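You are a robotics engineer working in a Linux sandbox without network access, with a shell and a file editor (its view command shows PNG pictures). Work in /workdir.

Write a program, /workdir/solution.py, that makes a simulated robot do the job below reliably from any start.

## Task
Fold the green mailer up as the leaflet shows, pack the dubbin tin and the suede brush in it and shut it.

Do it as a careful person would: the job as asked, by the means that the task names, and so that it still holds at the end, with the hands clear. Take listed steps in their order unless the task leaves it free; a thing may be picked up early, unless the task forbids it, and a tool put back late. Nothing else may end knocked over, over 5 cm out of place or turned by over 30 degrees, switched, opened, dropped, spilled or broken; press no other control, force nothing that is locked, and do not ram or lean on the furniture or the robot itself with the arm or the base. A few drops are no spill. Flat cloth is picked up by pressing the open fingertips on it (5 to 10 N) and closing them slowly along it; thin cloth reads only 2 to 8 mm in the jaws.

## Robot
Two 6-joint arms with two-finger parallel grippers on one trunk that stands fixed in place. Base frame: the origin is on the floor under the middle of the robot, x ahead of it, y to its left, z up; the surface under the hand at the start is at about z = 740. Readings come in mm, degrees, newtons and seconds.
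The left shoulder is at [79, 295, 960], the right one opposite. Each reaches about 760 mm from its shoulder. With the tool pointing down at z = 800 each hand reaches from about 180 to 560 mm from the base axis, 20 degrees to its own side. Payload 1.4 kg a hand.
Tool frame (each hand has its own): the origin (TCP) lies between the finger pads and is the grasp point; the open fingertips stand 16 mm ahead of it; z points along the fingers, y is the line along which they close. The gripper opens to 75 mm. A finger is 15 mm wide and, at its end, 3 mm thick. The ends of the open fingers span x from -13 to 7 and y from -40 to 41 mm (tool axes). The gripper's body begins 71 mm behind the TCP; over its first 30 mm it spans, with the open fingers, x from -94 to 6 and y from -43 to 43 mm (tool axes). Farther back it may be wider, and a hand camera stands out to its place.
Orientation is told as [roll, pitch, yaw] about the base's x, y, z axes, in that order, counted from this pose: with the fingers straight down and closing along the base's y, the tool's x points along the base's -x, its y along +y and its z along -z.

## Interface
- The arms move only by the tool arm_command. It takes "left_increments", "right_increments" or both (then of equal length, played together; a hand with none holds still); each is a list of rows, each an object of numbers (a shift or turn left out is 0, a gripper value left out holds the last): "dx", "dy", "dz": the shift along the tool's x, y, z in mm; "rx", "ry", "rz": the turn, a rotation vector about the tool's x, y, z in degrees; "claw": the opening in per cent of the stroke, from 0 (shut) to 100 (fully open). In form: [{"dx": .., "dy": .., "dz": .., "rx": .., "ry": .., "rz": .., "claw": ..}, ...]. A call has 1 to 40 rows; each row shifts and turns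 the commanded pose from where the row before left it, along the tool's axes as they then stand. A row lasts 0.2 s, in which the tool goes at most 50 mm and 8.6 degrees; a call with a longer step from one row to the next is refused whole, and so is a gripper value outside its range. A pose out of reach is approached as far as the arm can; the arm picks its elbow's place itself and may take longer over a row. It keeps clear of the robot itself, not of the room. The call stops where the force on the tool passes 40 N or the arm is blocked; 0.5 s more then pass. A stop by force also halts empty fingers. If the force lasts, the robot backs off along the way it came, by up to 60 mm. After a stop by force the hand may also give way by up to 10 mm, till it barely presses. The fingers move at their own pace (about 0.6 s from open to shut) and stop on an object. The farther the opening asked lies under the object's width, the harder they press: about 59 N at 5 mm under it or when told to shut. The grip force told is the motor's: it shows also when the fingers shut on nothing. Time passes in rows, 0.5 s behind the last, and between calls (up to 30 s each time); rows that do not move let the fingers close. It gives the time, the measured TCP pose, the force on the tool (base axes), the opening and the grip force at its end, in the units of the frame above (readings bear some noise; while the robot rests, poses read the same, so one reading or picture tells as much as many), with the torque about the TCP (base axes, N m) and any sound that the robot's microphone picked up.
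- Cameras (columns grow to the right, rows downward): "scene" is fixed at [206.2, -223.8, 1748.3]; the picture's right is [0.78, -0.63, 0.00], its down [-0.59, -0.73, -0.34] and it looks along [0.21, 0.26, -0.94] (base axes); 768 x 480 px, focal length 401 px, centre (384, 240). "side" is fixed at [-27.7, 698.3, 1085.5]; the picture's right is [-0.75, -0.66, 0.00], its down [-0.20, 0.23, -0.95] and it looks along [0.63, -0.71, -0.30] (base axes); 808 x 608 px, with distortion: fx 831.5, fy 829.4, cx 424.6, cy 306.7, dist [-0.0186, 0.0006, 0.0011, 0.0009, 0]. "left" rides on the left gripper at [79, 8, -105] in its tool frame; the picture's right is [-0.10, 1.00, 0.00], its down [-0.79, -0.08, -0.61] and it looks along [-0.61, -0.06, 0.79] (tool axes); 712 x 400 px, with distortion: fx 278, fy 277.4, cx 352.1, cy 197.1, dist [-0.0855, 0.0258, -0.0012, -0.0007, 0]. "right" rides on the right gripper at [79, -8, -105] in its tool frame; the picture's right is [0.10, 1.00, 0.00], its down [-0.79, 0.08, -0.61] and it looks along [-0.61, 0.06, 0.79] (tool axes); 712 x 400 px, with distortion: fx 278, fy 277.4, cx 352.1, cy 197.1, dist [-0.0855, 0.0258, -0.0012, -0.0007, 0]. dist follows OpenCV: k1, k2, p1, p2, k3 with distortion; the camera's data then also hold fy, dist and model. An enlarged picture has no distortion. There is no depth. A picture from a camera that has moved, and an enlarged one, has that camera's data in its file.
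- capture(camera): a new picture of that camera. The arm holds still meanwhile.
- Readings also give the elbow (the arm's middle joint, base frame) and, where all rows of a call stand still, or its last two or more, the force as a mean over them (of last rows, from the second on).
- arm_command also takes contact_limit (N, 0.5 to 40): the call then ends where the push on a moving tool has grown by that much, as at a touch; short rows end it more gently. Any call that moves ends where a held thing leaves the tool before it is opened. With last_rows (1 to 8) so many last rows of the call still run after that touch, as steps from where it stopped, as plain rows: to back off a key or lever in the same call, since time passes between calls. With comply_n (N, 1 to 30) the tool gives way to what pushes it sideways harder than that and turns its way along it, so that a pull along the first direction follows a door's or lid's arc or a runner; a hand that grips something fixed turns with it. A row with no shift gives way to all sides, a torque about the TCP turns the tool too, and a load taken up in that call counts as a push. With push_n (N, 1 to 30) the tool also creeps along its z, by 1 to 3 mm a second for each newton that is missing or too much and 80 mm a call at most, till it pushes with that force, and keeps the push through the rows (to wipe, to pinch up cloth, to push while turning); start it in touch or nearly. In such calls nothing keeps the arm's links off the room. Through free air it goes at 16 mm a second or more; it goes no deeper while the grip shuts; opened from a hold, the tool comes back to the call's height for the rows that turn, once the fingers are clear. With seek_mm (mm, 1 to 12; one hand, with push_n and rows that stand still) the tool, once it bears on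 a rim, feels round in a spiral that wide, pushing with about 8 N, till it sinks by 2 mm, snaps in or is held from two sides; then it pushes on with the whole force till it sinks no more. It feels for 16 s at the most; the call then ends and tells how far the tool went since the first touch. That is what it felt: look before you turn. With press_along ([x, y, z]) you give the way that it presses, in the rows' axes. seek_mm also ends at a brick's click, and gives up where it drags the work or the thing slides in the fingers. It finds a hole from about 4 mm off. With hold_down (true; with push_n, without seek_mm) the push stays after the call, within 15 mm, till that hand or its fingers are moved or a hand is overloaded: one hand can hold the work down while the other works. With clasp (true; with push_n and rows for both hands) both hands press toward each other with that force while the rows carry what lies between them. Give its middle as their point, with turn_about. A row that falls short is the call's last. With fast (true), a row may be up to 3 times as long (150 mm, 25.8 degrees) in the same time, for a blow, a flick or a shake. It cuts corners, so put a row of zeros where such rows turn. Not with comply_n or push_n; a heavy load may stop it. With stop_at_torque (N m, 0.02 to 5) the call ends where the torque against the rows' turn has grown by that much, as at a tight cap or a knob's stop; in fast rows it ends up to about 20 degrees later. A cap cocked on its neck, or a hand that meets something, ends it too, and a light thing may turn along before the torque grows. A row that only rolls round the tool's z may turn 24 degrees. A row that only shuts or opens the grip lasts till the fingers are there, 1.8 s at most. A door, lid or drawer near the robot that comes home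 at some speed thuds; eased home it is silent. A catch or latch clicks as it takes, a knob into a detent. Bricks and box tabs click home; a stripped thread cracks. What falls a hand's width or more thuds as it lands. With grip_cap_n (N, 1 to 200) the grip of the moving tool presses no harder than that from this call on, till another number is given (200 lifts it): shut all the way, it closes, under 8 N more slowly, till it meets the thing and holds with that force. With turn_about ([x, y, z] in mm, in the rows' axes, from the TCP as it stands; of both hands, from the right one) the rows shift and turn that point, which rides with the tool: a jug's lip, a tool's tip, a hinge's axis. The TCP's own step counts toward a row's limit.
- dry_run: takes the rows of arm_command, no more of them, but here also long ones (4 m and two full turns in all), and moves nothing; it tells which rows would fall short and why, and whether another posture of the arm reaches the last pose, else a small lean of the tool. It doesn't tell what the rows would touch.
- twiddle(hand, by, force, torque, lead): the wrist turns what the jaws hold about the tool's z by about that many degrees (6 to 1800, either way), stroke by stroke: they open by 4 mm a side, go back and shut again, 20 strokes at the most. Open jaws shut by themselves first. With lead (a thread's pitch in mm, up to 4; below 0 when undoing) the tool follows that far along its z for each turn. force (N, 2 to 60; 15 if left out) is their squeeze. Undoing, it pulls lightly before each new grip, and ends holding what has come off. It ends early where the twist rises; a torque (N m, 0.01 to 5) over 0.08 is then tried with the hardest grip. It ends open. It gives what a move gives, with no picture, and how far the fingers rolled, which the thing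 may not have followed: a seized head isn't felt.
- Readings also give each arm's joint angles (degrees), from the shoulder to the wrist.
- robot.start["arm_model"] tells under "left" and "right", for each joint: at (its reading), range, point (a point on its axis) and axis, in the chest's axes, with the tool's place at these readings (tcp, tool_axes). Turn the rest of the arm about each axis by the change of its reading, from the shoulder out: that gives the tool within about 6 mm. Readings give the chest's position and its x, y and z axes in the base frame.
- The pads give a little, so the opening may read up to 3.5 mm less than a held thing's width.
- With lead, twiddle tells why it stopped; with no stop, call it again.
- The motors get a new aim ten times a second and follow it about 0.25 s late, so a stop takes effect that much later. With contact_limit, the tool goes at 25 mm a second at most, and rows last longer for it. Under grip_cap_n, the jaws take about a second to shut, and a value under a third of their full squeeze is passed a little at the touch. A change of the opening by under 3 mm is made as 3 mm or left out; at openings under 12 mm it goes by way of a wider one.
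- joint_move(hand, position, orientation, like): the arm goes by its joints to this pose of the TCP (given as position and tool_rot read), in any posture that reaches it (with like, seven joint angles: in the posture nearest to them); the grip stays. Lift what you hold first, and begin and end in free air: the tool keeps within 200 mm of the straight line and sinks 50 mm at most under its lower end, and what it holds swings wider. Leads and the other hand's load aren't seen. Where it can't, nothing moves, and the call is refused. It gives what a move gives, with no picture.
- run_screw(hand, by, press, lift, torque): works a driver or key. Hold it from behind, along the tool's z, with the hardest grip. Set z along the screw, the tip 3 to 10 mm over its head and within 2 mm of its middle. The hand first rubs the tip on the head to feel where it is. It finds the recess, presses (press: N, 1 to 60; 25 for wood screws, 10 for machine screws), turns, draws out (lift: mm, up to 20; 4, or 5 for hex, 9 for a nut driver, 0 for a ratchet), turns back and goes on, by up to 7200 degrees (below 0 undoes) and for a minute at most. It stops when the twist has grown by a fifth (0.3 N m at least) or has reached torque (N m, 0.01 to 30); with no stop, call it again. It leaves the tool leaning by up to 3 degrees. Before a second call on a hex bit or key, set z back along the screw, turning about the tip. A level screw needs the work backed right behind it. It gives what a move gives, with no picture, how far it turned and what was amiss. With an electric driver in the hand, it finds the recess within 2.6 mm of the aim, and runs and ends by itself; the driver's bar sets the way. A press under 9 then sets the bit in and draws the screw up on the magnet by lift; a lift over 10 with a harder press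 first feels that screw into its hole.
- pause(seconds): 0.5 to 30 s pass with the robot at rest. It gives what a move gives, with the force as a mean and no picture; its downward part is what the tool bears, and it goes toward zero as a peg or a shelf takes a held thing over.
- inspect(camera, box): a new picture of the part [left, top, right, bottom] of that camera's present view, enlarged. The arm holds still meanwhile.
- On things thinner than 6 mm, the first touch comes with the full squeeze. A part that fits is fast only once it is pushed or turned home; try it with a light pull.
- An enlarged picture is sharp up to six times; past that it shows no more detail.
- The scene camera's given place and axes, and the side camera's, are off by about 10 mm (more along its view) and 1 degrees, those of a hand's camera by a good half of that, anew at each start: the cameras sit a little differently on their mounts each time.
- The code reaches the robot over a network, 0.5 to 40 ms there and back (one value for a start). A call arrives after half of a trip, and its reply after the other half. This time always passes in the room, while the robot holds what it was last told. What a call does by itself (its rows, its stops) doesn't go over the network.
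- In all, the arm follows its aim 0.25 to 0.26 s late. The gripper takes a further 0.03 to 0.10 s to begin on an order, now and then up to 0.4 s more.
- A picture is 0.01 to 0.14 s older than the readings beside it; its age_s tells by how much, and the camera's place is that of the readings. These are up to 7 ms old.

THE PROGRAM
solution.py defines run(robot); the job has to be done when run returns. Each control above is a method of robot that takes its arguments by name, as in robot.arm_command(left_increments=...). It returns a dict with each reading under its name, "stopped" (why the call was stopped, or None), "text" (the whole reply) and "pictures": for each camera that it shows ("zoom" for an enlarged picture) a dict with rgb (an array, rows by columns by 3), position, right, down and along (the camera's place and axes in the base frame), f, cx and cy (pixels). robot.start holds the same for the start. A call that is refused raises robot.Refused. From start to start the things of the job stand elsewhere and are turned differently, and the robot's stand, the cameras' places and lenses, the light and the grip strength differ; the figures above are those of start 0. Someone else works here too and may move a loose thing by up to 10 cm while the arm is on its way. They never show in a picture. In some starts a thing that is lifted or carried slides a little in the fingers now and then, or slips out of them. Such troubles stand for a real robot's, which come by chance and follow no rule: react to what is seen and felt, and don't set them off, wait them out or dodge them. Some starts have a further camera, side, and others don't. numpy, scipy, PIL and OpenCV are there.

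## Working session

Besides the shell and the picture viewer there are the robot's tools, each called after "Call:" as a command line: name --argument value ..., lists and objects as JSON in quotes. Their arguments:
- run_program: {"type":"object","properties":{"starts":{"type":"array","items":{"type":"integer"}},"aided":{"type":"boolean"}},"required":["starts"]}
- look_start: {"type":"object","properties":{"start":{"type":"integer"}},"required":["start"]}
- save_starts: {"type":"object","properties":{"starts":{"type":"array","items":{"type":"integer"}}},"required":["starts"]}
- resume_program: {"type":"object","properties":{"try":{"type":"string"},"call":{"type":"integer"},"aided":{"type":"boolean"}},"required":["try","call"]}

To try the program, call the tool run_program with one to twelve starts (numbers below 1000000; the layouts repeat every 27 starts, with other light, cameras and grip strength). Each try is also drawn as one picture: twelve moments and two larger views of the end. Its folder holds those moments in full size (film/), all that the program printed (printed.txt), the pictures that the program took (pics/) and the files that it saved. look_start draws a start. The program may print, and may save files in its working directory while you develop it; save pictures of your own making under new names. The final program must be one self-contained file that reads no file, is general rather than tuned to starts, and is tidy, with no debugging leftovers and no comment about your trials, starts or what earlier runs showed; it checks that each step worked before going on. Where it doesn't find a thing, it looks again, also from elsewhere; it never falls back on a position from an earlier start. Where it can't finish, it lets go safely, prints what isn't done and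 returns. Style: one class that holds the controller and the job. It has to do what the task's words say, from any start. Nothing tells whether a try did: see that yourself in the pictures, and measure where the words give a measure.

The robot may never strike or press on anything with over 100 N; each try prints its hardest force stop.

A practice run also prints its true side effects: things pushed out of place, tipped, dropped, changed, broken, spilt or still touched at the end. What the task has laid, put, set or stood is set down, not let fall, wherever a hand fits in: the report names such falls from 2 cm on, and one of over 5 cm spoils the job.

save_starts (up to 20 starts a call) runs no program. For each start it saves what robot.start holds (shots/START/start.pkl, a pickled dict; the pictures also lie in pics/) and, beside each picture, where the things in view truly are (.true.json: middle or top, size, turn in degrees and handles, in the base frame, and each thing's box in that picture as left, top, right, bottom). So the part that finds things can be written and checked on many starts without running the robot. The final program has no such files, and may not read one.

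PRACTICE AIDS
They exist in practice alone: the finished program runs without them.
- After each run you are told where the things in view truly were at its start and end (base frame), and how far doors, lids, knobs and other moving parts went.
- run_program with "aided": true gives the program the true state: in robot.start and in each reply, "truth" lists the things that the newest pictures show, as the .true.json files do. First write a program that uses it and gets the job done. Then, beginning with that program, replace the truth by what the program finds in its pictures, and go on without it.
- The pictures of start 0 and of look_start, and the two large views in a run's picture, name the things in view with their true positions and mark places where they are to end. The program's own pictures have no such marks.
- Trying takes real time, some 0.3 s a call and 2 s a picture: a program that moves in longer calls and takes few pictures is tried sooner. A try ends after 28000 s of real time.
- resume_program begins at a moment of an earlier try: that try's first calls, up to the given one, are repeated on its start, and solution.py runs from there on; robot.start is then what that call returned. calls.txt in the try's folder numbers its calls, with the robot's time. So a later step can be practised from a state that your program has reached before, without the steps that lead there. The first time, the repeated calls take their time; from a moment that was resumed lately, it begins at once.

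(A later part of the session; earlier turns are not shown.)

```bash
cd /workdir && cat src/c_model.py src/d_vision.py; cat src/dev.py; cat mk.py lg.sh rep.py
```

```text
    # ------------------------------------------------------------ the mailer's shape

    def build_model(self):
        """Bounding planes of every panel, and sample points along the edges of both its faces."""
        planes, samples = [], []
        outlines = [outline.astype(np.float32) for *_, outline in PANELS.values()]
        for index, outline in enumerate(outlines):
            planes += [(index, 0, 0, 1, CARD, True), (index, 0, 0, -1, 0, True)]
            for a, b in zip(outline, np.roll(outline, -1, 0)):
                along = unit(b - a)
                out = np.array([along[1], -along[0]])
                beyond = tuple(map(float, (a + b) / 2 + out))
                crease = any(cv2.pointPolygonTest(other, beyond, False) > 0 for other in outlines)
                grown = out * CARD / 2 * crease
                planes.append((index, *out, 0, out @ (a + grown), crease))
                count = max(1, round(np.linalg.norm(b - a) / 8))
                for share in (np.arange(count) + 0.5) / count:
                    samples += [(index, *(a + (b - a) * share + grown), z, *along, 0) for z in (0, CARD)]
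        self.planes, self.samples = np.array(planes), np.array(samples)

    @staticmethod
    def panel_frames(state):
        """Turn and shift of every panel from the flat blank, given the creases' angles."""
        frames = {"base": (np.eye(3), np.zeros(3))}
        bends = turn([np.append(PANELS[name][2], 0) * state[slot] for name, slot in CREASES.items()])
        for name, bend in zip(CREASES, bends):
            rotation, shift = frames[PANELS[name][0]]
            pivot = np.append(PANELS[name][1], CARD / 2)
            frames[name] = (rotation @ bend, rotation @ (pivot - bend @ pivot) + shift)
        return frames

    def place_samples(self, state):
        """Points and directions of the edge samples, and the panels' planes, in the mailer's frame."""
        rotations, shifts = map(np.array, zip(*self.panel_frames(state).values()))
        own, of_plane = self.samples[:, 0].astype(int), self.planes[:, 0].astype(int)
        points = np.einsum("nij,nj->ni", rotations[own], self.samples[:, 1:4]) + shifts[own]
        tangents = np.einsum("nij,nj->ni", rotations[own], self.samples[:, 4:])
        normals = np.einsum("nij,nj->ni", rotations[of_plane], self.planes[:, 1:4])
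        return points, tangents, normals, self.planes[:, 4] + (normals * shifts[of_plane]).sum(1)

    def cast(self, eye, rays, normals, offsets):
        """For each ray: the panel that it meets first (or -1), and whether the spot is green."""
        slope = normals.astype(np.float32) @ rays.T.astype(np.float32) + np.float32(1e-9)
        depth = (offsets - normals @ eye).astype(np.float32)[:, None] / slope
        firsts = np.searchsorted(self.planes[:, 0], np.arange(len(PANELS)))
        entering = np.where(slope < 0, depth, np.float32(0))
        enter = np.maximum.reduceat(entering, firsts)
        leave = np.minimum.reduceat(np.where(slope > 0, depth, np.float32(np.inf)), firsts)
        enter[enter >= leave] = np.inf
        panel, nearest = enter.argmin(0), enter.min(0)
        green = (entering[self.planes[:, 5] > 0] == nearest).any(0)
        return np.where(np.isfinite(nearest), panel, -1), green

    def green_edges(self, view, state, panels=None):
        """Samples where the picture should pass from green to something else: index, pixel, way out."""
        eye, axes = self.camera_at_mailer(view, state)
        points, tangents, normals, offsets = self.place_samples(state)
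        pixels = self.project(view, eye, axes, points)
        along = self.project(view, eye, axes, points + tangents) - pixels
        across = along[:, ::-1] * (1, -1) / (np.linalg.norm(along, axis=1)[:, None] + 1e-9)
        usable = (self.pick(view["clear"], pixels) > 0.5) & ((points - eye) @ axes[:, 2] > 30)
        if panels is not None:
            usable &= np.isin(self.samples[:, 0], [list(PANELS).index(name) for name in panels])
        index = np.flatnonzero(usable)
        probes = np.vstack([pixels[index] + across[index] * step for step in (-0.8, 0.8)])
        panel, green = self.cast(eye, self.rays(view, axes, probes), normals, offsets)
        panel, green = panel.reshape(2, -1), green.reshape(2, -1)
        keep = (green[0] != green[1]) & (panel == self.samples[index, 0]).any(0)
        index = index[keep]
        return index, pixels[index], across[index] * np.where(green[0, keep], 1, -1)[:, None]

    # ------------------------------------------------------------ pictures

    def prepare(self, picture, side=0):
        """A picture without distortion, with its colour maps and the camera's place on its carrier."""
        f, cx, cy = picture["f"], picture["cx"], picture["cy"]
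        rgb = np.ascontiguousarray(picture["rgb"])
        if picture.get("dist") is not None:
            lens = np.array([[f, 0, cx], [0, picture["fy"], cy], [0, 0, 1]])
            rgb = cv2.undistort(rgb, lens, np.array(picture["dist"]), None,
                                np.array([[f, 0, cx], [0, f, cy], [0, 0, 1]]))
        colour = cv2.GaussianBlur(rgb.astype(np.float32), (0, 0), 0.8)
        red, green, blue = colour.transpose(2, 0, 1)
        total, chroma = red + green + blue + 30, colour.max(2) - colour.min(2)
        grey = chroma < 0.2 * colour.max(2) + 3
        arm = cv2.morphologyEx(grey.astype(np.uint8), cv2.MORPH_OPEN, np.ones((7, 7), np.uint8))
        view = {"side": side, "f": f, "centre": np.array([cx, cy]), "colour": colour, "chroma": chroma,
                "green": np.clip(((green - np.maximum(red, blue)) / total - 0.045) / 0.05, -1, 1),
                "clear": 1 - cv2.dilate(arm, np.ones((5, 5), np.uint8)).astype(np.float32),
                "yellow": (green - blue) / total, "hue": (red - green) / (abs(red - blue) + 10)}
        eye = np.array(picture["position"], float)
        axes = Rotation.from_matrix(np.stack([picture[key] for key in ("right", "down", "along")], 1)).as_matrix()
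        if not side:
            return {**view, "carrier": (eye, np.eye(3)), "eye": np.zeros(3), "axes": axes}
        position, rotation = self.reading(side)
        view.update(carrier=(position + rotation @ TIP, rotation), axes=rotation.T @ axes,
                    eye=rotation.T @ (eye - position) - TIP + self.mount[side])
        for sign in (1, -1):
            inner = self.opening(side) / 2 - 2
            finger = [(x, sign * (inner + y), z) for z, xs, thick in FINGER for x in xs for y in (0, thick + 4)]
            hull = cv2.convexHull(self.project(view, view["eye"], view["axes"], np.array(finger)).astype(np.int32))
            cv2.fillConvexPoly(view["clear"], hull, 0)
        return view

    def capture(self, side=0):
        camera = HANDS.get(side, "scene")
        if side:
            self.wait(0.5)
        return self.prepare(self.robot.capture(camera=camera)["pictures"][camera], side)

    def enlarge(self, points, margin):
        """An enlarged scene picture round these points of the room."""
        eye, axes = self.camera(self.scene, self.state)
        pixels = self.project(self.scene, eye, axes, points)
        margin *= self.scene["f"] / (eye[2] - BENCH)
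        size = np.array(self.scene["green"].shape[::-1])
        low, high = np.clip(pixels.min(0) - margin, 0, size - 40), np.clip(pixels.max(0) + margin, 40, size)
        reply = self.robot.inspect(camera="scene", box=[int(value) for value in (*low, *high)])
        return self.prepare(reply["pictures"]["zoom"])

    @staticmethod
    def camera(view, state):
        """Where the camera of this view is in the room."""
        (position, rotation), error = view["carrier"], state[ERRORS[view["side"]]]
        true = rotation @ turn(error[:3])
        return position + rotation @ error[3:] + true @ view["eye"], true @ view["axes"]

    def camera_at_mailer(self, view, state):
        eye, axes = self.camera(view, state)
        back = spin(-state[2])
        return back @ (eye - (*state[:2], BENCH)), back @ axes

    @staticmethod
    def project(view, eye, axes, points):
        local = (points - eye) @ axes
        return view["centre"] + view["f"] * local[..., :2] / np.maximum(local[..., 2:], 1)

    @staticmethod
    def rays(view, axes, pixels):
        flat = (pixels - view["centre"]) / view["f"]
        return flat @ axes[:, :2].T + axes[:, 2]

    @staticmethod
    def pick(image, pixels):
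        """The image's values at these pixels, 0 outside it."""
        if not pixels.size:
            return np.zeros(pixels.shape[:-1])
        grid = np.clip(pixels, -9, 9999).astype(np.float32).reshape(len(pixels), -1, 2)
        return cv2.remap(image, grid, None, cv2.INTER_LINEAR).reshape(pixels.shape[:-1])

    def top_view(self, view, image, low, high, cell, height=0):
        """The image laid onto a level plane, as a grid indexed by x and y from the corner low."""
        xs, ys = np.meshgrid(*(np.arange(a, b, cell) for a, b in zip(low, high)), indexing="ij")
        points = np.stack([xs, ys, np.full(xs.shape, BENCH + height)], -1)
        return self.pick(image, self.project(view, *self.camera(view, self.state), points))

    def shadow(self, view, solids, centre, cell, height=0):
        """The convex solids as the camera sees them on a level plane, in a square grid round centre."""
        eye = self.camera(view, self.state)[0]
        outlines = [(eye + (solid - eye) * (BENCH + height - eye[2]) / (solid[:, 2:] - eye[2]))[:, :2] - centre
                    for solid in solids]
        half = int((max(abs(outline).max() for outline in outlines) + 14) / cell)
        mask = np.zeros((2 * half + 1, 2 * half + 1), np.uint8)
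        for outline in outlines:
            corners = np.round((outline[:, ::-1] / cell + half) * 16).astype(np.int32)
            cv2.fillConvexPoly(mask, cv2.convexHull(corners), 1, shift=4)
        return mask

    @staticmethod
    def best_match(grid, mask, rim):
        """Contrast and cell of the place where the grid is highest on the mask and lowest round it."""
        ring = cv2.dilate(mask, cv2.getStructuringElement(cv2.MORPH_ELLIPSE, (2 * rim + 1,) * 2)) - mask
        kernel = (mask / mask.sum() - ring / ring.sum()).astype(np.float32)
        contrast = cv2.filter2D(grid, -1, kernel, borderType=cv2.BORDER_CONSTANT)
        return contrast.max(), np.array(np.unravel_index(contrast.argmax(), contrast.shape))

    def calibrate_mount(self, side, view):
        """Shift the hand's camera on its mount so that the open fingertips lie where it sees them."""
        rays = []
        for tip in FINGERTIPS:
            column, row = self.project(view, view["eye"], view["axes"], tip).astype(int) - (30, 32)
            window = view["chroma"][row:row + 70, column:column + 60]
            dull = (window < 0.55 * np.percentile(window[:8], 20)).astype(np.uint8)
            labels = cv2.connectedComponents(cv2.morphologyEx(dull, cv2.MORPH_OPEN, np.ones((2, 2), np.uint8)))[1]
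            rows, columns = np.nonzero(labels == np.bincount(labels[-1], labels[-1] > 0).argmax())
            peak = np.array([column + columns[rows <= rows.min() + 2].mean(), row + rows.min()])
            rays.append(self.rays(view, view["axes"], peak))
        depths = np.linalg.lstsq(np.stack([rays[0], -rays[1]], 1), FINGERTIPS[0] - FINGERTIPS[1], rcond=None)[0]
        shift = FINGERTIPS.mean(0) - view["eye"] - depths @ rays / 2
        if np.linalg.norm(shift) > 18:
            return False
        self.mount[side] = self.mount[side] + shift
        view["eye"] = view["eye"] + shift
        return True

    # ------------------------------------------------------------ finding the mailer

    def edge_profiles(self, view, pixels, ways, steps):
        """From -1 to 1: how clearly green ends at these steps along each pixel's way out."""
        spots = pixels[:, None] + ways[:, None] * steps[:, None]
        inside, outside = (self.pick(view["green"], spots + ways[:, None] * step) for step in (-1.5, 1.5))
        return (inside - outside) / 2 * self.pick(view["clear"], spots)

    def agreement(self, view, state, slack=1.5, panels=None):
        """How many of the expected edges the picture shows, and how many are expected."""
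        _, pixels, ways = self.green_edges(view, state, panels)
        strengths = self.edge_profiles(view, pixels, ways, np.arange(-slack, slack + 0.1))
        return np.clip(strengths.max(1, initial=0) / 0.6, 0, 1).sum(), len(pixels)

    def merit(self, view, state, slack=1.5, panels=None):
        shown, expected = self.agreement(view, state, slack, panels)
        return shown - 0.45 * expected

    def align(self, view, state, reaches, panels=None):
        """Draw the model's edges onto the picture's: the new state, and what is then known of it."""
        slots = np.r_[POSE, ERRORS[view["side"]], [] if panels else list(CREASES.values())].astype(int)
        prior = information = np.linalg.inv(self.spread)
        for reach in reaches:
            index, pixels, ways = self.green_edges(view, state, panels)
            if len(index) < 12:
                break
            steps = np.arange(-reach, reach + 0.1, 0.5)
            profiles = self.edge_profiles(view, pixels, ways, steps)
            best = (profiles * (1 - 0.4 * abs(steps) / reach)).argmax(1)
            peaks = np.maximum(profiles, 0) ** 2 * (abs(steps - steps[best, None]) <= 2)
            gaps, found = peaks @ steps / (peaks.sum(1) + 1e-9), peaks.max(1) > 0.16
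            points = self.place_samples(state)[0][index]
            slopes = np.zeros((len(index), len(state)))
            for slot in slots:
                nudged = state + 0.01 * np.eye(len(state))[slot]
                moved = self.place_samples(nudged)[0][index] if slot in CREASES.values() else points
                shifted = self.project(view, *self.camera_at_mailer(view, nudged), moved)
                slopes[:, slot] = ((shifted - pixels) * ways).sum(1) / 0.01
            change = np.zeros(len(state))
            for width in (reach / 2, reach / 4, reach / 6, reach / 8):
                weights = found / (1 + ((gaps - slopes @ change) / max(1, width)) ** 2) / max(1.5, reach / 3) ** 2
                information = prior + slopes.T @ (slopes * weights[:, None])
                change = np.linalg.solve(information, slopes.T @ (weights * gaps) - prior @ (state - self.state))
            state = state + change
        return state, information

    def search_mailer(self, view, reach, swing):
        """The state with the mailer put where its silhouette best matches the green in the view."""
        low, high = self.state[:2] - reach - 260, self.state[:2] + reach + 260
        grid = self.top_view(view, view["green"] * view["clear"], low, high, CELL)
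        points = self.place_samples(self.state)[0]
        matches = []
        for yaw in self.state[2] + np.arange(-swing, swing + 1, 4):
            placed = points @ spin(yaw).T + (*self.state[:2], BENCH)
            solids = [placed[self.samples[:, 0] == index] for index in range(len(PANELS))]
            contrast, cell = self.best_match(grid, self.shadow(view, solids, self.state[:2], CELL), 3)
            matches.append((contrast, *(low + cell * CELL), yaw))
        return np.r_[max(matches)[1:], self.state[3:]]

    def scan_creases(self, view, state, names, slack):
        """The state with these creases at the angles that the picture bears out best."""
        slots, trials = [CREASES[name] for name in names], []
        spans = [(*SPANS[name.split()[-1]], len(names) * (3 if name in LONG_ARMED else 5)) for name in names]
        for angles in (state[slots], *product(*(np.arange(*span) for span in spans))):
            trial = state.copy()
            trial[slots] = angles
            trials.append((self.merit(view, trial, slack) - abs(trial - self.state)[slots].sum() / 25, trial))
        return max(trials, key=lambda trial: trial[0])[1]

    def misfits(self, view):
        """The creases of the panels whose edges the picture does not show where they are expected."""
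        index, pixels, ways = self.green_edges(view, self.state)
        missing = self.edge_profiles(view, pixels, ways, np.arange(-2.5, 2.6)).max(1, initial=0) < 0.3
        names = set()
        for number, (name, (parent, *_)) in enumerate(PANELS.items()):
            own = missing[self.samples[index, 0] == number]
            if own.sum() >= max(6, len(own) / 2):
                names |= {name, parent, name.replace("inner", "outer")}
        return names & set(CREASES)

    def fit_mailer(self, view, unsure=(), search=None, thorough=False):
        """Update the state from a picture, trying the unsure creases over their spans.

        Gives the share of the expected edges that were found, or None where too few are in view.
        """
        loose = set()
        for name, (parent, *_) in PANELS.items():
            if name in unsure or parent in loose:
                loose.add(name)
        firm = [name for name in PANELS if name not in loose]
        deviations = self.random.multivariate_normal(np.zeros(len(self.state)), self.spread, 6)
        deviations[:, list(CREASES.values())] = 0
        starts = [self.search_mailer(view, *search)] if search else []
        best = None
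        for start in (*starts, self.state, *(self.state + deviations)):
            state = self.align(view, start, (24, 16, 10, 6, 3), firm)[0]
            shown, expected = self.agreement(view, state, 2.5, firm)
            if best is None or shown - 0.45 * expected > best[0]:
                best = shown - 0.45 * expected, state
            if shown > 0.85 * expected > 25:
                break
        state = best[1]
        singles = [(name,) for name in CREASES if name in unsure and not name.endswith("top")]
        pairs = [pair for pair in CHAINS if thorough and set(pair) <= set(unsure)]
        for slack, groups in ((4.5, pairs), (3.5, singles), (2.5, singles)):
            for names in groups:
                state = self.scan_creases(view, state, names, slack)
        state, information = self.align(view, state, (8, 5, 3, 3))
        shown, expected = self.agreement(view, state)
        if expected < 25:
            return None
        if shown > GOOD_FIT * expected:
            self.state, self.spread = state, np.linalg.inv(information)
        return shown / expected

    def doubt(self, slots, amount):
        """Widen the uncertainty of these entries of the state."""
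        slots = np.arange(len(self.state))[slots]
        self.spread[slots, slots] += np.square(amount)

    # ------------------------------------------------------------ finding the things and the free bench

    def colour_of(self, view, name):
        """From -1 to 1: how much each pixel looks like the tin, the brush or the bench."""
        yellow, hue = view["yellow"], view["hue"]
        wood = (yellow > 0.06) & (hue > 0.05) & (hue < 0.6)
        if wood.mean() > 0.15 or view["side"] not in self.wood:
            self.wood[view["side"]] = np.median(yellow[wood]), np.median(hue[wood])
        wood_yellow, wood_hue = self.wood[view["side"]]
        dull = np.clip((0.55 * wood_yellow - yellow) / 0.02, -1, 1)
        if name == "tin":
            return np.where(dull > 0, dull * np.clip(0.4 - yellow / 0.06, 0.1, 1), dull).astype(np.float32)
        redder = np.clip((hue - wood_hue - 0.06) / 0.04, -1, 1)
        if name == "brush":
            return np.where(dull > 0, -0.3, np.minimum(redder, (wood_hue + 0.3 - hue) / 0.04).clip(-1)).astype(np.float32)
        return np.minimum(np.minimum(-dull, -redder), (hue - wood_hue + 0.1) / 0.03).clip(-1).astype(np.float32)

    def find_thing(self, view, name, centre, reach, floor=0):
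        """Contrast and pose of the best match for the tin or the brush within reach of centre."""
        outline, heights = THINGS[name]
        image, height = self.colour_of(view, name), floor + np.mean(heights)
        yaws = np.arange(0, 180, 9) if name == "brush" else np.zeros(1)
        for cell in (3.0, 1.0):
            low = np.array(centre[:2]) - reach - 60
            grid = self.top_view(view, image, low, low + 2 * (reach + 60), cell, height)
            matches = []
            for yaw in yaws:
                solid = np.array([(*corner, floor + z) for corner in outline for z in heights]) @ spin(yaw).T
                mask = self.shadow(view, [solid + (*centre[:2], BENCH)], centre[:2], cell, height)
                contrast, place = self.best_match(grid, mask, round(7 / cell))
                matches.append((contrast, *(low + place * cell), yaw))
            contrast, *centre = max(matches)
            yaws, reach = centre[2] + np.arange(-8, 9, 2) * (name == "brush"), 15
        return contrast, np.array(centre)

    def note_bench(self, view):
        """Add the bare wood that this view shows to the map of the bench."""
        wood = self.top_view(view, self.colour_of(view, "bench"), *ROOM, CELL) > 0
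        eye = self.camera(view, self.state)[0]
        self.bare |= wood & (np.linalg.norm(self.cells - eye[:2], axis=-1) < 1.3 * (eye[2] - BENCH))


import pickle, time, traceback, base64, zlib, sys
np.set_printoptions(precision=1, suppress=True, linewidth=200)
TN={'front':'front wall','back':'back wall','lid':'lid','tuck':'tuck flap'}
for w in ('left','right'): TN.update({f'{w} front ear':f'{w} front ear',f'{w} back ear':f'{w} back ear',f'{w} outer':f'{w} outer wall',f'{w} top':f'{w} wall top',f'{w} inner':f'{w} inner wall',f'{w} wing':f'{w} lid wing'})
SH={n:{'front':'F','back':'B','lid':'lid','tuck':'tk'}.get(n) or ''.join(w[0] for w in n.split()) for n in CREASES}
class Spy:
    def __init__(s,r): s.r=r; s.start=r.start; s.Refused=r.Refused; s.n=0; s.d=None
    def __getattr__(s,k):
        def f(**kw):
            o=getattr(s.r,k)(**kw); s.n+=1; s.d.note(o); return o
        return f
class Dev(MailerPacker):
    def __init__(s,robot):
        s.f=open('log.txt','w',buffering=1); s.T={}; s.shown={}; s.t=0; s.k=0; s.nv=0; s.goal=''
        spy=Spy(robot); spy.d=s; super().__init__(spy); s.note(robot.start)
    def log(s,*a): print(*a,file=s.f)
    def note(s,r):
        s.t=r.get('t',s.t); s.T.update({t['name']:t for t in r.get('truth',[])})
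    def true(s):
        o={SH[k]:round(s.T['green mailer '+n]['now']) for k,n in TN.items() if 'green mailer '+n in s.T}; m=s.T.get('green mailer')
        if m: o['M']='%d,%d,%d'%(*m['centre'][:2],m['yaw'])+(',t%d'%m['tilt'] if m['tilt'] else '')
        return o
    def delta(s):
        now=s.true(); o=' '.join(f'{k}={v}' for k,v in now.items() if v!=s.shown.get(k,0)); s.shown=now; return o
    def line(s,side,tag):
        fr=sys._getframe(2); names=[]
        while fr and fr.f_code.co_name not in('attempt','run'): names.append(fr.f_code.co_name); fr=fr.f_back
        names=[n for n in names[::-1][1:] if n not in('move','shift')]
        f=lambda v:' '.join('%.0f'%(x+0) for x in np.round(v)+0.); a=s.tip(side)
        F=s.basis.T@np.array(s.reply[HANDS[side]+'_contact_force']); r=s.reply
        s.log(f"  [{s.t:.0f}] {HANDS[side][0]} {'.'.join(names)[:14]}{tag} ({f(a)}) e({f(s.aim(side)-a)}) F({f(F)}) o{s.opening(side):.0f}{' H%.0f'%np.linalg.norm(r[HANDS[-side]+'_contact_force']) if -side in s.busy else ''} |",s.delta(),(r.get('stopped') or '')[:40],r.get('heard') or '',*['SHORT '+str(r[k])[:90] for k in r if 'out of reach' in k])
    def send(s,side,rows,**o):
        try: return super().send(side,rows,**o)
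        finally: s.line(side,'')
    def wait(s,t):
        super().wait(t)
        if t>.5: s.log(f'  wait {t} |',s.delta())
    def overlay(s,v,tag):
        im=v['colour'].astype(np.uint8).copy(); i,px,w=s.green_edges(v,s.state); ok=s.edge_profiles(v,px,w,np.arange(-1.5,1.6)).max(1,initial=0)>.35
        for q,k in zip(px,ok): cv2.circle(im,tuple(map(int,q*8)),10,(255,255,0) if k else (255,0,0),-1,cv2.LINE_AA,3)
        cv2.putText(im,f'{s.nv} {tag}',(5,20),0,.6,(255,255,255),2); cv2.imwrite(f'o{s.nv}.jpg',im[...,::-1])
    def prepare(s,p,side=0):
        v=super().prepare(p,side); v['raw']=p; return v
    def fit_mailer(s,v,unsure=(),search=None,thorough=False):
        s.nv+=1; before=(s.state.copy(),s.spread.copy()); t=time.process_time(); side=v['side']
        tip0=side and s.tip(side); q=super().fit_mailer(v,unsure,search,thorough)
        raw={k:a for k,a in v['raw'].items() if k!='rgb'}; raw['png']=cv2.imencode('.png',np.ascontiguousarray(v['raw']['rgb']))[1]
        pickle.dump(dict(raw=raw,side=side,reply={k:a for k,a in s.reply.items() if k not in('pictures','truth')},mount=s.mount,before=before,unsure=set(unsure),search=search,T=s.T,after=s.state),open(f'f{s.nv}.pkl','wb'))
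        s.overlay(v,f"{HANDS.get(side,'scene')} {q or 0:.2f} {s.goal}"); T=s.true(); m=s.T.get('green mailer'); e=''
        if m: e='dM(%.0f %.0f %.1f)'%(*(s.state[:2]-m['centre'][:2]),wrap(s.state[2]-m['yaw']))
        bad=' '.join(f'{SH[n]}:{s.state[k]:.0f}/{T[SH[n]]}' for n,k in CREASES.items() if SH[n] in T and n[-3:] not in('top','ner') and abs(s.state[k]-T[SH[n]])>(3 if n in LONG_ARMED else 7))
        for w in('left','right'):
            a=s.state[CREASES[w+' top']]+s.state[CREASES[w+' inner']]; b=T.get(w[0]+'t',0)+T.get(w[0]+'i',0)
            if abs(a-b)>12: bad+=f' {w[0]}sum:{a:.0f}/{b}'
        s.log(f"{'  ' if side else ' '}fit{s.nv} {HANDS.get(side,'scene')} q{q or 0:.2f}/{s.agreement(v,s.state)[1]} {e}",s.state[ERRORS[side]] if side else '',bad and 'OFF '+bad,('THOROUGH '+','.join(SH[n] for n in unsure)) if thorough else '','%.1fs'%(time.process_time()-t))
        return q
    def find_thing(s,v,name,c,reach,floor=0):
        o=super().find_thing(v,name,c,reach,floor); t=s.T.get({'tin':'dubbin tin','brush':'suede brush'}[name])
        s.log(f"  find {name} {HANDS.get(v['side'],'scene')} c{o[0]:.2f} {o[1]}",*(['true',t['centre'],t['yaw'],t['tilt']] if t else [])); return o
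    def inside(s):
        m=s.T.get('green mailer'); o=''
        for n in ('dubbin tin','suede brush'):
            if m and n in s.T:
                p=spin(-m['yaw'])@(np.array(s.T[n]['centre'])-[*m['centre'][:2],740])
                if abs(p[0])<100 and abs(p[1])<70: o+=' %s(%.0f %.0f %.0f %s)'%(n.split()[1],*p,'%.0f'%wrap(s.T[n]['yaw']-m['yaw']-90,180) if 'brush' in n else '')
        return o
    KEEP=('command','mount','busy','holding','clicks','state','spread','unsure','wood','things','contents','tries','edge','end','room','hub','desk','lead','berth','point','goal','k','nv')
    def get_bearings(s):
        if RESUME:
            D=pickle.loads(zlib.decompress(base64.b64decode(RESUME))); p=D.pop('scene'); p['rgb']=np.zeros(p.pop('shape'),np.uint8); s.__dict__.update(D); s.arms=D['arms']; s.room=s.room.astype(np.float32); s.scene=s.prepare(p); s.reply=s.robot.start; s.desk[0]=445; return
        super().get_bearings(); cv2.imwrite('room.png',np.dstack([np.minimum(s.room*3,255),s.bare*90,s.bare*90])[::-1,::-1].astype(np.uint8))
        s.log('BEARINGS edge',s.edge,'end',s.end,'hub',s.hub,'desk',s.desk,'berth',s.berth,'mount',*s.mount.values(),'err',s.state[19:31])
    def next_step(s):
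        D={k:getattr(s,k) for k in s.KEEP if hasattr(s,k)}; D['arms']=s.arms; D['room']=np.minimum(s.room,255).astype(np.uint8); p=s.scene['raw']; D['scene']={**{k:a for k,a in p.items() if k!='rgb'},'shape':p['rgb'].shape}
        pickle.dump((s.t,D),open(f's{s.k}.pkl','wb'))
        st=super().next_step(); s.log(f"#{s.k} t{s.t:.1f} [{' '.join(f'{k}={v}' for k,v in s.true().items() if v not in (0,1,-1))}]{s.inside()} ->",st and st[0]); s.k+=1
        if st and STOP and any(w in st[0] for w in STOP.split('|')) or s.k>LAST: raise SystemExit
        return st
def run(robot):
    if RESUME: robot.start.setdefault('arm_model',None); robot.start.setdefault('chest position',[0,0,960])
    d=Dev(robot); t=time.time(); import builtins
    globals()['print']=lambda *a,file=None:builtins.print(*([] if file else ['!!']),*a,file=d.f)
    try: d.run()
    except SystemExit: pass
    except Exception: d.log('!! EXC',traceback.format_exc()[-900:])
    d.log('END t%.0f calls %d wall %.0f'%(d.t,d.robot.n,time.time()-t))
"""mk.py final | mk.py dev [stop-words] [run step [nsteps]]"""
import sys,glob,pickle,base64,zlib
src=''.join(open(f).read() for f in sorted(glob.glob('src/?_*.py')))
if sys.argv[1]=='dev':
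    a=sys.argv[2:]; stop=a[0] if a else ''; res=''; last=200
    if len(a)>1:
        r=glob.glob(f'runs/{a[1]}*')[0]; t,D=pickle.load(open(f'{r}/s{a[2]}.pkl','rb')); res=base64.b64encode(zlib.compress(pickle.dumps(D))).decode()
        if len(a)>3: last=int(a[2])+int(a[3])
        print(r[5:],[l.split()[0] for l in open(r+'/calls.txt') if len(l.split())>1 and l.split()[1]==str(t)])
    src=src[:src.index('\n\ndef run(robot)')]+open('src/dev.py').read()+f'STOP={stop!r}; LAST={last}\nRESUME={res!r}\n'
compile(src,'s','exec'); open('solution.py','w').write(src)
# lg.sh run[_startN] [from-step to-step]  : summary, or the detail of steps
if [ -z "$2" ]; then for R in $(ls -d runs/$1*); do echo $R; grep -v '^  ' $R/log.txt | grep -v '^ fit.*q0.[7-9][0-9/]* dM([-0-9 .]*)  *\(THOROUGH [a-zA-Z,]*\)\? *[0-9.]*s$' | cut -c1-200; done
else R=$(ls -d runs/$1* | head -1); awk -v a="$2" -v b="${3:-$2}" '/^#/{k=substr($1,2)+0; s=1} (s&&k>=a&&k<=b)||(!s&&a<0)' $R/log.txt | grep -v ' retire .*|[ ]*$' | sed 's/ *$//; s/ |$//' | cut -c1-200; fi
"""helper: rep(file, old, new)"""
import glob
def rep(old,new,n=1):
    hits=[p for p in glob.glob('/workdir/src/*.py') if old in open(p).read()]
    assert len(hits)==1,(hits,old)
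    s=open(hits[0]).read(); assert s.count(old)==n,(s.count(old),old)
    open(hits[0],'w').write(s.replace(old,new))
```

```bash
cd /workdir && sh lg.sh 075_start2; sh lg.sh 074; cat dry.py | head -60; cat t7.py | head -30
```

```text
runs/075_start2
BEARINGS edge 196.0 end 496.0 hub [405.  50.] desk [445.  50.] berth [405.   0.   0.] mount [-6.3 -4.6  8.8] [-2.5 -7.7 -1.8] err [ 1.9  1.5 -0.4 -0.3 -5.   5.  -1.9  2.3 -0.3 -0.4  5.9  1.8]
#0 t24.7 [M=326,71,-83] -> set the brush aside
 fit7 scene q0.90/440 dM(-3 -1 -0.4)  OFF lid:-4/0  0.2s
#1 t51.2 [M=326,71,-83] -> turn the blank by 60 degrees or more
#2 t75.5 [M=375,68,-61] -> turn the blank by 60 degrees or more
#3 t93.1 [M=357,38,-44] -> turn the blank by 30 degrees or more
 fit14 scene q0.14/412 dM(55 49 42.0)    0.4s
 fit15 scene q0.20/412 dM(55 49 42.0)   THOROUGH ri,tk,lid,lfe,ro,rfe,B,rw,li,lw,rbe,lo,lbe,F,lt,rt 7.9s
 fit16 scene q0.87/442 dM(-3 0 -0.4)  OFF F:-4/0 lid:-4/0 tk:9/0  5.3s
 fit17 scene q0.87/443 dM(-3 0 -0.4)  OFF F:-4/0 lid:-4/0 tk:10/0 THOROUGH lo,ro 0.7s
#4 t117.3 [M=360,39,-42] -> turn the blank by 30 degrees or more
 fit19 scene q0.88/372 dM(-5 -1 -0.5)  OFF lid:-4/0  0.2s
#5 t150.9 [M=321,35,-6] -> slide the blank between the hands
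 fit21 scene q0.93/429 dM(-5 1 0.5)  OFF F:3/0  0.1s
#6 t174.9 [M=398,0,-5] -> lift the tuck flap
#7 t216.3 [lid=19 M=398,0,-5] -> break the walls' creases
 fit27 scene q0.83/348 dM(-6 -2 0.7)  OFF lid:33/29  2.0s
 fit28 scene q0.83/347 dM(-6 -2 0.7)  OFF B:24/27 lid:33/29 THOROUGH lo,ro 0.7s
#8 t286.1 [F=20 B=27 lid=29 tk=-2 M=396,-4,-5] -> raise the front wall
 fit31 scene q0.90/292 dM(-5 -2 0.8)  OFF B:23/27 lid:34/29 rfe:-1/-13 lfe:-2/-13  2.2s
 fit32 scene q0.90/293 dM(-5 -2 0.8)  OFF B:23/27 lid:34/29 rfe:-1/-13 lfe:-2/-13 THOROUGH lo,ro 0.6s
#9 t337.6 [F=87 B=27 lid=29 tk=-2 lfe=-13 rfe=-13 M=396,-4,-5] -> raise the back wall
 fit35 scene q0.95/222 dM(-6 -0 0.9)  OFF rfe:0/-12 lfe:1/-12  2.4s
#10 t386.8 [F=81 B=82 lid=-2 tk=-4 lfe=-12 rfe=-12 M=396,-4,-5] -> turn the box to face the robot
 fit37 scene q0.77/282 dM(-7 -1 -0.0)  OFF rfe:1/-12 lfe:1/-12  1.7s
 fit38 scene q0.77/281 dM(-7 -1 -0.0)  OFF rfe:1/-12 lfe:1/-12 THOROUGH F,rfe 1.1s
#11 t413.9 [F=81 B=83 lid=4 tk=-2 lfe=-12 rfe=-12 M=437,52,-89] -> fold the right ears in
 fit41 scene q0.96/265 dM(-4 -4 -0.1)  OFF lfe:-0/-12  2.3s
#12 t476.9 [F=77 B=74 lid=3 tk=-2 lfe=-12 rfe=92 rbe=83 M=436,52,-89] -> fold the left ears in
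!! fold the left ears in: the mailer is not where it was
 fit43 scene q0.96/271 dM(-4 -4 -0.1)  OFF lfe:-0/-12  0.1s
#13 t490.9 [F=77 B=74 lid=3 tk=-2 lfe=-12 rfe=92 rbe=83 M=436,52,-89] -> fold the left ears in
#14 t551.1 [F=80 B=78 lid=3 tk=-2 lfe=91 lbe=81 rfe=92 rbe=83 M=436,52,-89] -> curl the right flap
#15 t604.0 [F=80 B=78 lid=2 tk=-2 lfe=91 lbe=81 rfe=92 rbe=83 rt=7 ri=14 M=432,55,-89] -> curl the right flap
#16 t653.3 [F=80 B=78 lid=2 tk=-2 lfe=91 lbe=81 rfe=92 rbe=83 rt=46 ri=21 M=430,57,-89] -> raise the right wall
 fit58 scene q0.81/325 dM(-4 -1 0.5)  OFF ro:36/27 rsum:53/66  0.8s
 fit59 scene q0.81/325 dM(-4 -1 0.5)  OFF ro:36/27 rsum:53/66 THOROUGH F 0.5s
#17 t702.4 [F=80 B=78 lid=2 tk=-2 lfe=91 lbe=81 rfe=92 rbe=83 ro=27 rt=46 ri=20 M=429,58,-89] -> square the walls for the right side
#18 t768.3 [F=87 B=82 tk=-2 lfe=91 lbe=81 rfe=92 rbe=83 ro=25 rt=46 ri=20 M=427,59,-89] -> roll the right wall in
 fit65 scene q0.92/264 dM(-2 -1 0.8)  OFF  rsum:130/112  2.2s
#19 t832.5 [F=87 B=82 tk=-2 lfe=91 lbe=81 rfe=89 rbe=83 ro=52 rt=47 ri=65 M=425,60,-89] -> roll the right wall in
#20 t912.6 [F=88 B=88 tk=-2 lfe=91 lbe=81 rfe=89 rbe=89 ro=90 rt=79 ri=100 M=424,59,-89] -> curl the left flap
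#21 t961.2 [F=88 B=88 tk=-2 lfe=91 lbe=81 lt=15 li=54 rfe=89 rbe=89 ro=90 rt=79 ri=100 M=421,56,-89] -> raise the left wall
#22 t1011.3 [F=88 B=88 tk=-2 lfe=91 lbe=82 lo=36 lt=14 li=40 rfe=89 rbe=89 ro=90 rt=79 ri=100 M=419,54,-89] -> roll the left wall in
#23 t1071.6 [F=89 B=88 tk=-2 lfe=89 lbe=85 lo=52 lt=34 li=70 rfe=89 rbe=89 ro=90 rt=79 ri=100 M=418,54,-89] -> roll the left wall in
!! roll the left wall in: the left hand was stopped
#24 t1143.4 [F=89 B=89 tk=-2 lfe=89 lbe=86 lo=52 lt=33 li=70 rfe=90 rbe=89 ro=90 rt=79 ri=100 M=417,54,-89] -> roll the left wall in
!! roll the left wall in: the left hand was stopped
#25 t1189.8 [F=89 B=89 tk=-2 lfe=90 lbe=86 lo=52 lt=34 li=70 rfe=90 rbe=90 ro=90 rt=79 ri=100 M=415,49,-88] -> roll the left wall in
!! roll the left wall in: the left hand was stopped
#26 t1229.8 [F=89 B=89 tk=-2 lfe=89 lbe=86 lo=52 lt=22 li=70 rfe=90 rbe=90 ro=90 rt=79 ri=100 M=411,45,-88] -> turn the box to face the robot
#27 t1254.2 [F=89 B=89 lid=4 tk=-2 lfe=89 lbe=86 lo=51 lt=22 li=70 rfe=90 rbe=90 ro=90 rt=79 ri=100 M=448,48,-89] -> roll the left wall in
!! roll the left wall in: the left hand was stopped
#28 t1322.1 [F=89 B=89 lid=4 tk=-2 lfe=89 lbe=86 lo=52 lt=32 li=71 rfe=90 rbe=90 ro=90 rt=79 ri=100 M=449,47,-89] -> roll the left wall in
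!! Not done: could not roll the left wall in (5 tries were not enough); the steps after that are left undone.
END t1322 calls 722 wall 1157
runs/074_start1
#13 t653.3 [tk=-6 lfe=95 lbe=82 rt=80 M=442,37,-90] -> curl the left flap
#14 t698.7 [F=88 B=88 tk=-6 lfe=95 lbe=82 lt=56 li=13 rfe=89 rbe=89 ro=90 rt=80 ri=99 M=438,35,-90] -> raise the left wall
#15 t750.2 [F=88 B=88 tk=-6 lfe=95 lbe=82 lo=37 lt=47 li=10 rfe=89 rbe=89 ro=90 rt=80 ri=99 M=438,34,-91] -> roll the left wall in
#16 t802.5 [F=89 B=89 tk=-6 lfe=89 lbe=89 lo=90 lt=81 li=98 rfe=90 rbe=90 ro=90 rt=80 ri=99 M=437,34,-91] -> pack the brush
#17 t847.1 [F=89 B=89 lid=-2 tk=-6 lfe=90 lbe=89 lo=90 lt=81 li=98 rfe=90 rbe=90 ro=90 rt=80 ri=99 M=444,33,-89] brush(30 4 15 0) -> pack the tin
#18 t879.2 [F=89 B=89 lid=-2 tk=-6 lfe=90 lbe=89 lo=90 lt=81 li=98 rfe=90 rbe=90 ro=90 rt=80 ri=99 M=444,33,-89] tin(-28 6 13 ) brush(30 4 15 0) -> fold the right wing
#19 t940.6 [F=89 B=90 lid=3 tk=-5 lfe=90 lbe=90 lo=90 lt=81 li=98 rfe=90 rbe=90 ro=90 rt=80 ri=99 rw=102 M=450,34,-88] tin(-29 4 13 ) brush(29 2 15 -1) -> fold the left wing
 fit61 scene q0.91/204 dM(2 0 -0.2)  OFF B:94/91 lid:-2/3  1.4s
#20 t1005.8 [F=90 B=91 lid=3 tk=-5 lfe=90 lbe=90 lo=90 lt=81 li=98 lw=102 rfe=90 rbe=90 ro=90 rt=80 ri=99 rw=102 M=459,31,-89] tin(-29 2 13 ) brush(28 2 15 -1) -> turn the box sideways
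#21 t1029.8 [F=90 B=91 lid=3 tk=-5 lfe=90 lbe=90 lo=90 lt=81 li=98 lw=102 rfe=90 rbe=90 ro=90 rt=80 ri=99 rw=102 M=434,-4,0] tin(-42 2 13 ) brush(17 0 15 -9) -> bend the tuck flap
#22 t1075.0 [F=90 B=90 lid=3 tk=51 lfe=90 lbe=90 lo=90 lt=81 li=98 lw=102 rfe=90 rbe=90 ro=90 rt=80 ri=99 rw=102 M=437,-4,-2] tin(-42 -0 13 ) brush(17 -1 15 -8) -> close the lid
 fit70 scene q0.87/103 dM(1 0 -0.3)  OFF F:93/89 lid:93/89 tk:100/90 rw:95/102  1.5s
 fit71 scene q0.88/123 dM(1 0 -0.3)  OFF lid:93/89 tk:100/90 rw:95/102 THOROUGH lbe,B 0.7s
#23 t1123.8 [F=89 B=89 lid=89 tk=90 lfe=89 lbe=89 lo=90 lt=81 li=98 lw=102 rfe=90 rbe=90 ro=90 rt=80 ri=99 rw=102 M=440,-6,-2] tin(-43 26 13 ) brush(19 3 15 -6) -> press the lid home
 fit72 scene q0.87/125 dM(1 0 -0.3)  OFF F:92/89 rw:95/102 lbe:82/90  0.8s
 fit73 scene q0.88/124 dM(1 0 -0.3)  OFF F:92/89 lbe:82/90 THOROUGH lbe,B 0.7s
#24 t1149.5 [F=89 B=91 lid=92 tk=88 lfe=90 lbe=90 lo=90 lt=81 li=98 lw=102 rfe=90 rbe=90 ro=90 rt=80 ri=99 rw=102 M=440,-6,-2] tin(-42 25 13 ) brush(19 3 15 -6) -> None
!! The mailer is folded, packed and shut.
END t1150 calls 310 wall 548
"""offline: run steps of the real program on an ideal robot; report clearances.  import dry; dry.go(pose, angles, 'step', args)"""
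import os,pickle,sys,importlib,numpy as np,glob
import model as M
from scipy.spatial.transform import Rotation as Rot
src=''.join(open(f).read() for f in sorted(glob.glob('/workdir/src/?_*.py'))); S=type(sys)('S'); exec(compile(src,'S','exec'),S.__dict__)
NM={'front':'F','back':'B','lid':'lid','tuck':'tuck'}
for w in('left','right'): NM.update({f'{w} front ear':w[0]+'fe',f'{w} back ear':w[0]+'be',f'{w} outer':w[0].upper()+'O',f'{w} top':w[0].upper()+'T',f'{w} inner':w[0].upper()+'I',f'{w} wing':w[0]+'w'})
class Rb: start=pickle.load(open('/workdir/shots/0/start.pkl','rb')); Refused=ValueError
class D(S.MailerPacker):
    def __init__(s,pose,A,lim=8,show=(),fing=False):
        s.op={1:0,-1:0}; s.command={k:(np.array([310,-400*k,971.]),S.DOWN) for k in(1,-1)}; c=dict(s.command); super().__init__(Rb); s.q={1:None,-1:None}
        s.state[:3]=pose; s.goal=''; s.lim=lim; s.n=0; s.show=show; s.fing=fing; s.ims=[]; s.arm={}; s.edge=250; s.lead=1
        for n,k in S.CREASES.items(): s.state[k]=A.get(NM[n],0)
    def reading(s,side): return s.command[side]
    def opening(s,side): return s.op[side]
    def glance(s,side): s.use_frame(s.state,s.mirror)
    def wait(s,t): pass
    def check_grip(s,*a): pass
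    def bear_down(s,*a,**k): pass
    def place_arm(s,side,p): s.command[side]=(p+S.UP*756,S.DOWN); s.busy.discard(side); s.arm.pop(side,None)
    def touch(s,side,x,y,level=0): s.fly(side,[(x,y,level+30),(x,y,level)]); return level
    def rows(s,side,*a,**k): s.c0=s.command[side]; return super().rows(side,*a,**k)
    def send(s,side,rows,**o):
        s.busy.add(side); s.n+=1; h=S.HANDS[side]
        for r in rows:
            if 'claw' in r: s.op[side]=r['claw']*.75
        p,R=s.c0 if rows and 'dy' in rows[0] else s.command[side]; worst={}
        mp=M.mailer_parts({NM[n]:s.state[k] for n,k in S.CREASES.items()},np.array([*s.state[:2],740.]),S.spin(s.state[2]))
        for n,t in s.things.items(): mp[n]=s.in_room([(*c,z) for c in S.THINGS[n][0] for z in(0,S.THINGS[n][1][1])],t)
        def note(k,d):
            if k not in worst or d<worst[k][0]: worst[k]=(d,s.to_frame(side,p,R)[0].round().astype(int).tolist())
        for r in rows:
            if 'dy' not in r and r is not rows[0]: continue
            p=p+R@[r.get(k,0) for k in('dx','dy','dz')]; R=R@S.turn([r.get(k,0) for k in('rx','ry','rz')])
            a,s.q[side],e=M.arm_parts(h,p,R,s.op[side],s.q[side]); s.arm[side]=a
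            if e>3: note('UNREACH',-e)
            if abs(s.q[side][6])>112: note('j7',-abs(s.q[side][6]))
            for d,x,y in M.nearest({k:v for k,v in a.items() if k not in('upper',) and (s.fing or k[:2] not in('f+','f-'))},mp,s.lim): note(f'{x}/{y}',d)
            low=min((v[:,2].min()-740,k) for k,v in a.items() if k[:2] not in('f+','f-'))
            if low[0]<8: note('bench/'+low[1],low[0])
            for d,x,y in M.nearest(a,{'beam':M.box(-60,130,-480,480,850,900),'trunk':M.box(-120,110,-160,160,700,1250)},25,('upper',)): note(y+'/'+x,d)
            if -side in s.arm:
                for d,x,y in M.nearest(a,s.arm[-side],25)[:1]: note(f'LR({x},{y})',d)
        fr=sys._getframe(1); nm=[]
        while fr.f_code.co_name!='go': nm.append(fr.f_code.co_name); fr=fr.f_back
        if worst: print(f" {s.n} {h[0]} {'.'.join(n for n in nm[::-1][1:] if n not in('move','shift'))}",' '.join(f"{k}:{d:.0f}@{','.join(map(str,w))}" for k,(d,w) in worst.items()))
        if s.n in s.show:
            parts=[(v,(60,170,90)) for v in mp.values()]+[(v,(220,130,130) if k<0 else (130,150,230)) for k in s.arm for v in s.arm[k].values()]; c=np.array([*s.state[:2],810.])
            s.ims.append(np.hstack([M.render(parts,c+e,c,1300,(400,300),up) for e,up in(([-1300,0,350],(0,0,1)),([0,-1300,250],(0,0,1)),([0,0,1500],(1,0,0)))])); M.cv2.imwrite('/workdir/v/m.png',np.vstack(s.ims)[...,::-1])
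        return False
def go(pose,A,step,*args,things={},**k):
    d=D(pose,A,**k); d.things={n:np.array(t,float) for n,t in things.items()}; d.find_thing=lambda v,n,p,r:(1,p); d.capture=lambda *a:None; d.desk=np.array([430,0.]); d.hub=d.desk
    print(step,*args,pose); getattr(d,step)(*args)
    for side in sorted(d.busy,key=lambda side:-d.reading(side)[0][2]): d.retire(side)
    return d
from dry import go
import sys
P=(445,30,-90)
go((420,40,180),{},'lift_tuck',1)
go((420,40,180),dict(lid=18),'break_creases',1)
go((420,40,180),dict(F=20,B=31,lid=30,tuck=-5),'raise_front',1)
A=dict(F=86,B=87,lid=2,tuck=-5,lfe=-13,lbe=-13,rfe=-13,rbe=-13)
go((420,40,180),A,'swing_box',(445,30,-90))
for P in((420,40,-97),(470,-40,-83)):
    for s in(1,-1): go(P,A,'fold_ears',s)
P=(445,30,-90)
A.update(lfe=92,lbe=92,rfe=92,rbe=92)
go(P,A,'curl_flap',1)
go(P,{**A,'RT':62,'RI':8},'raise_side',1)
go(P,{**A,'RO':42,'RT':45,'RI':8,'F':76,'B':76},'square_walls',1)
go(P,{**A,'RO':90,'RT':80,'RI':99},'roll_wall',1)
A.update(RO=90,RT=80,RI=99,LO=90,LT=80,LI=99)
go(P,A,'pack','brush',things=dict(brush=(500,-250,20)),fing=1,lim=3)
go(P,A,'pack','tin',things=dict(brush=(450,0,0),tin=(450,300,0)),fing=1,lim=3)
go(P,A,'fold_wing',1)
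A.update(lw=100,rw=100)
go(P,A,'swing_box',(435,0,0))
go((435,0,0),A,'bend_tuck')
```

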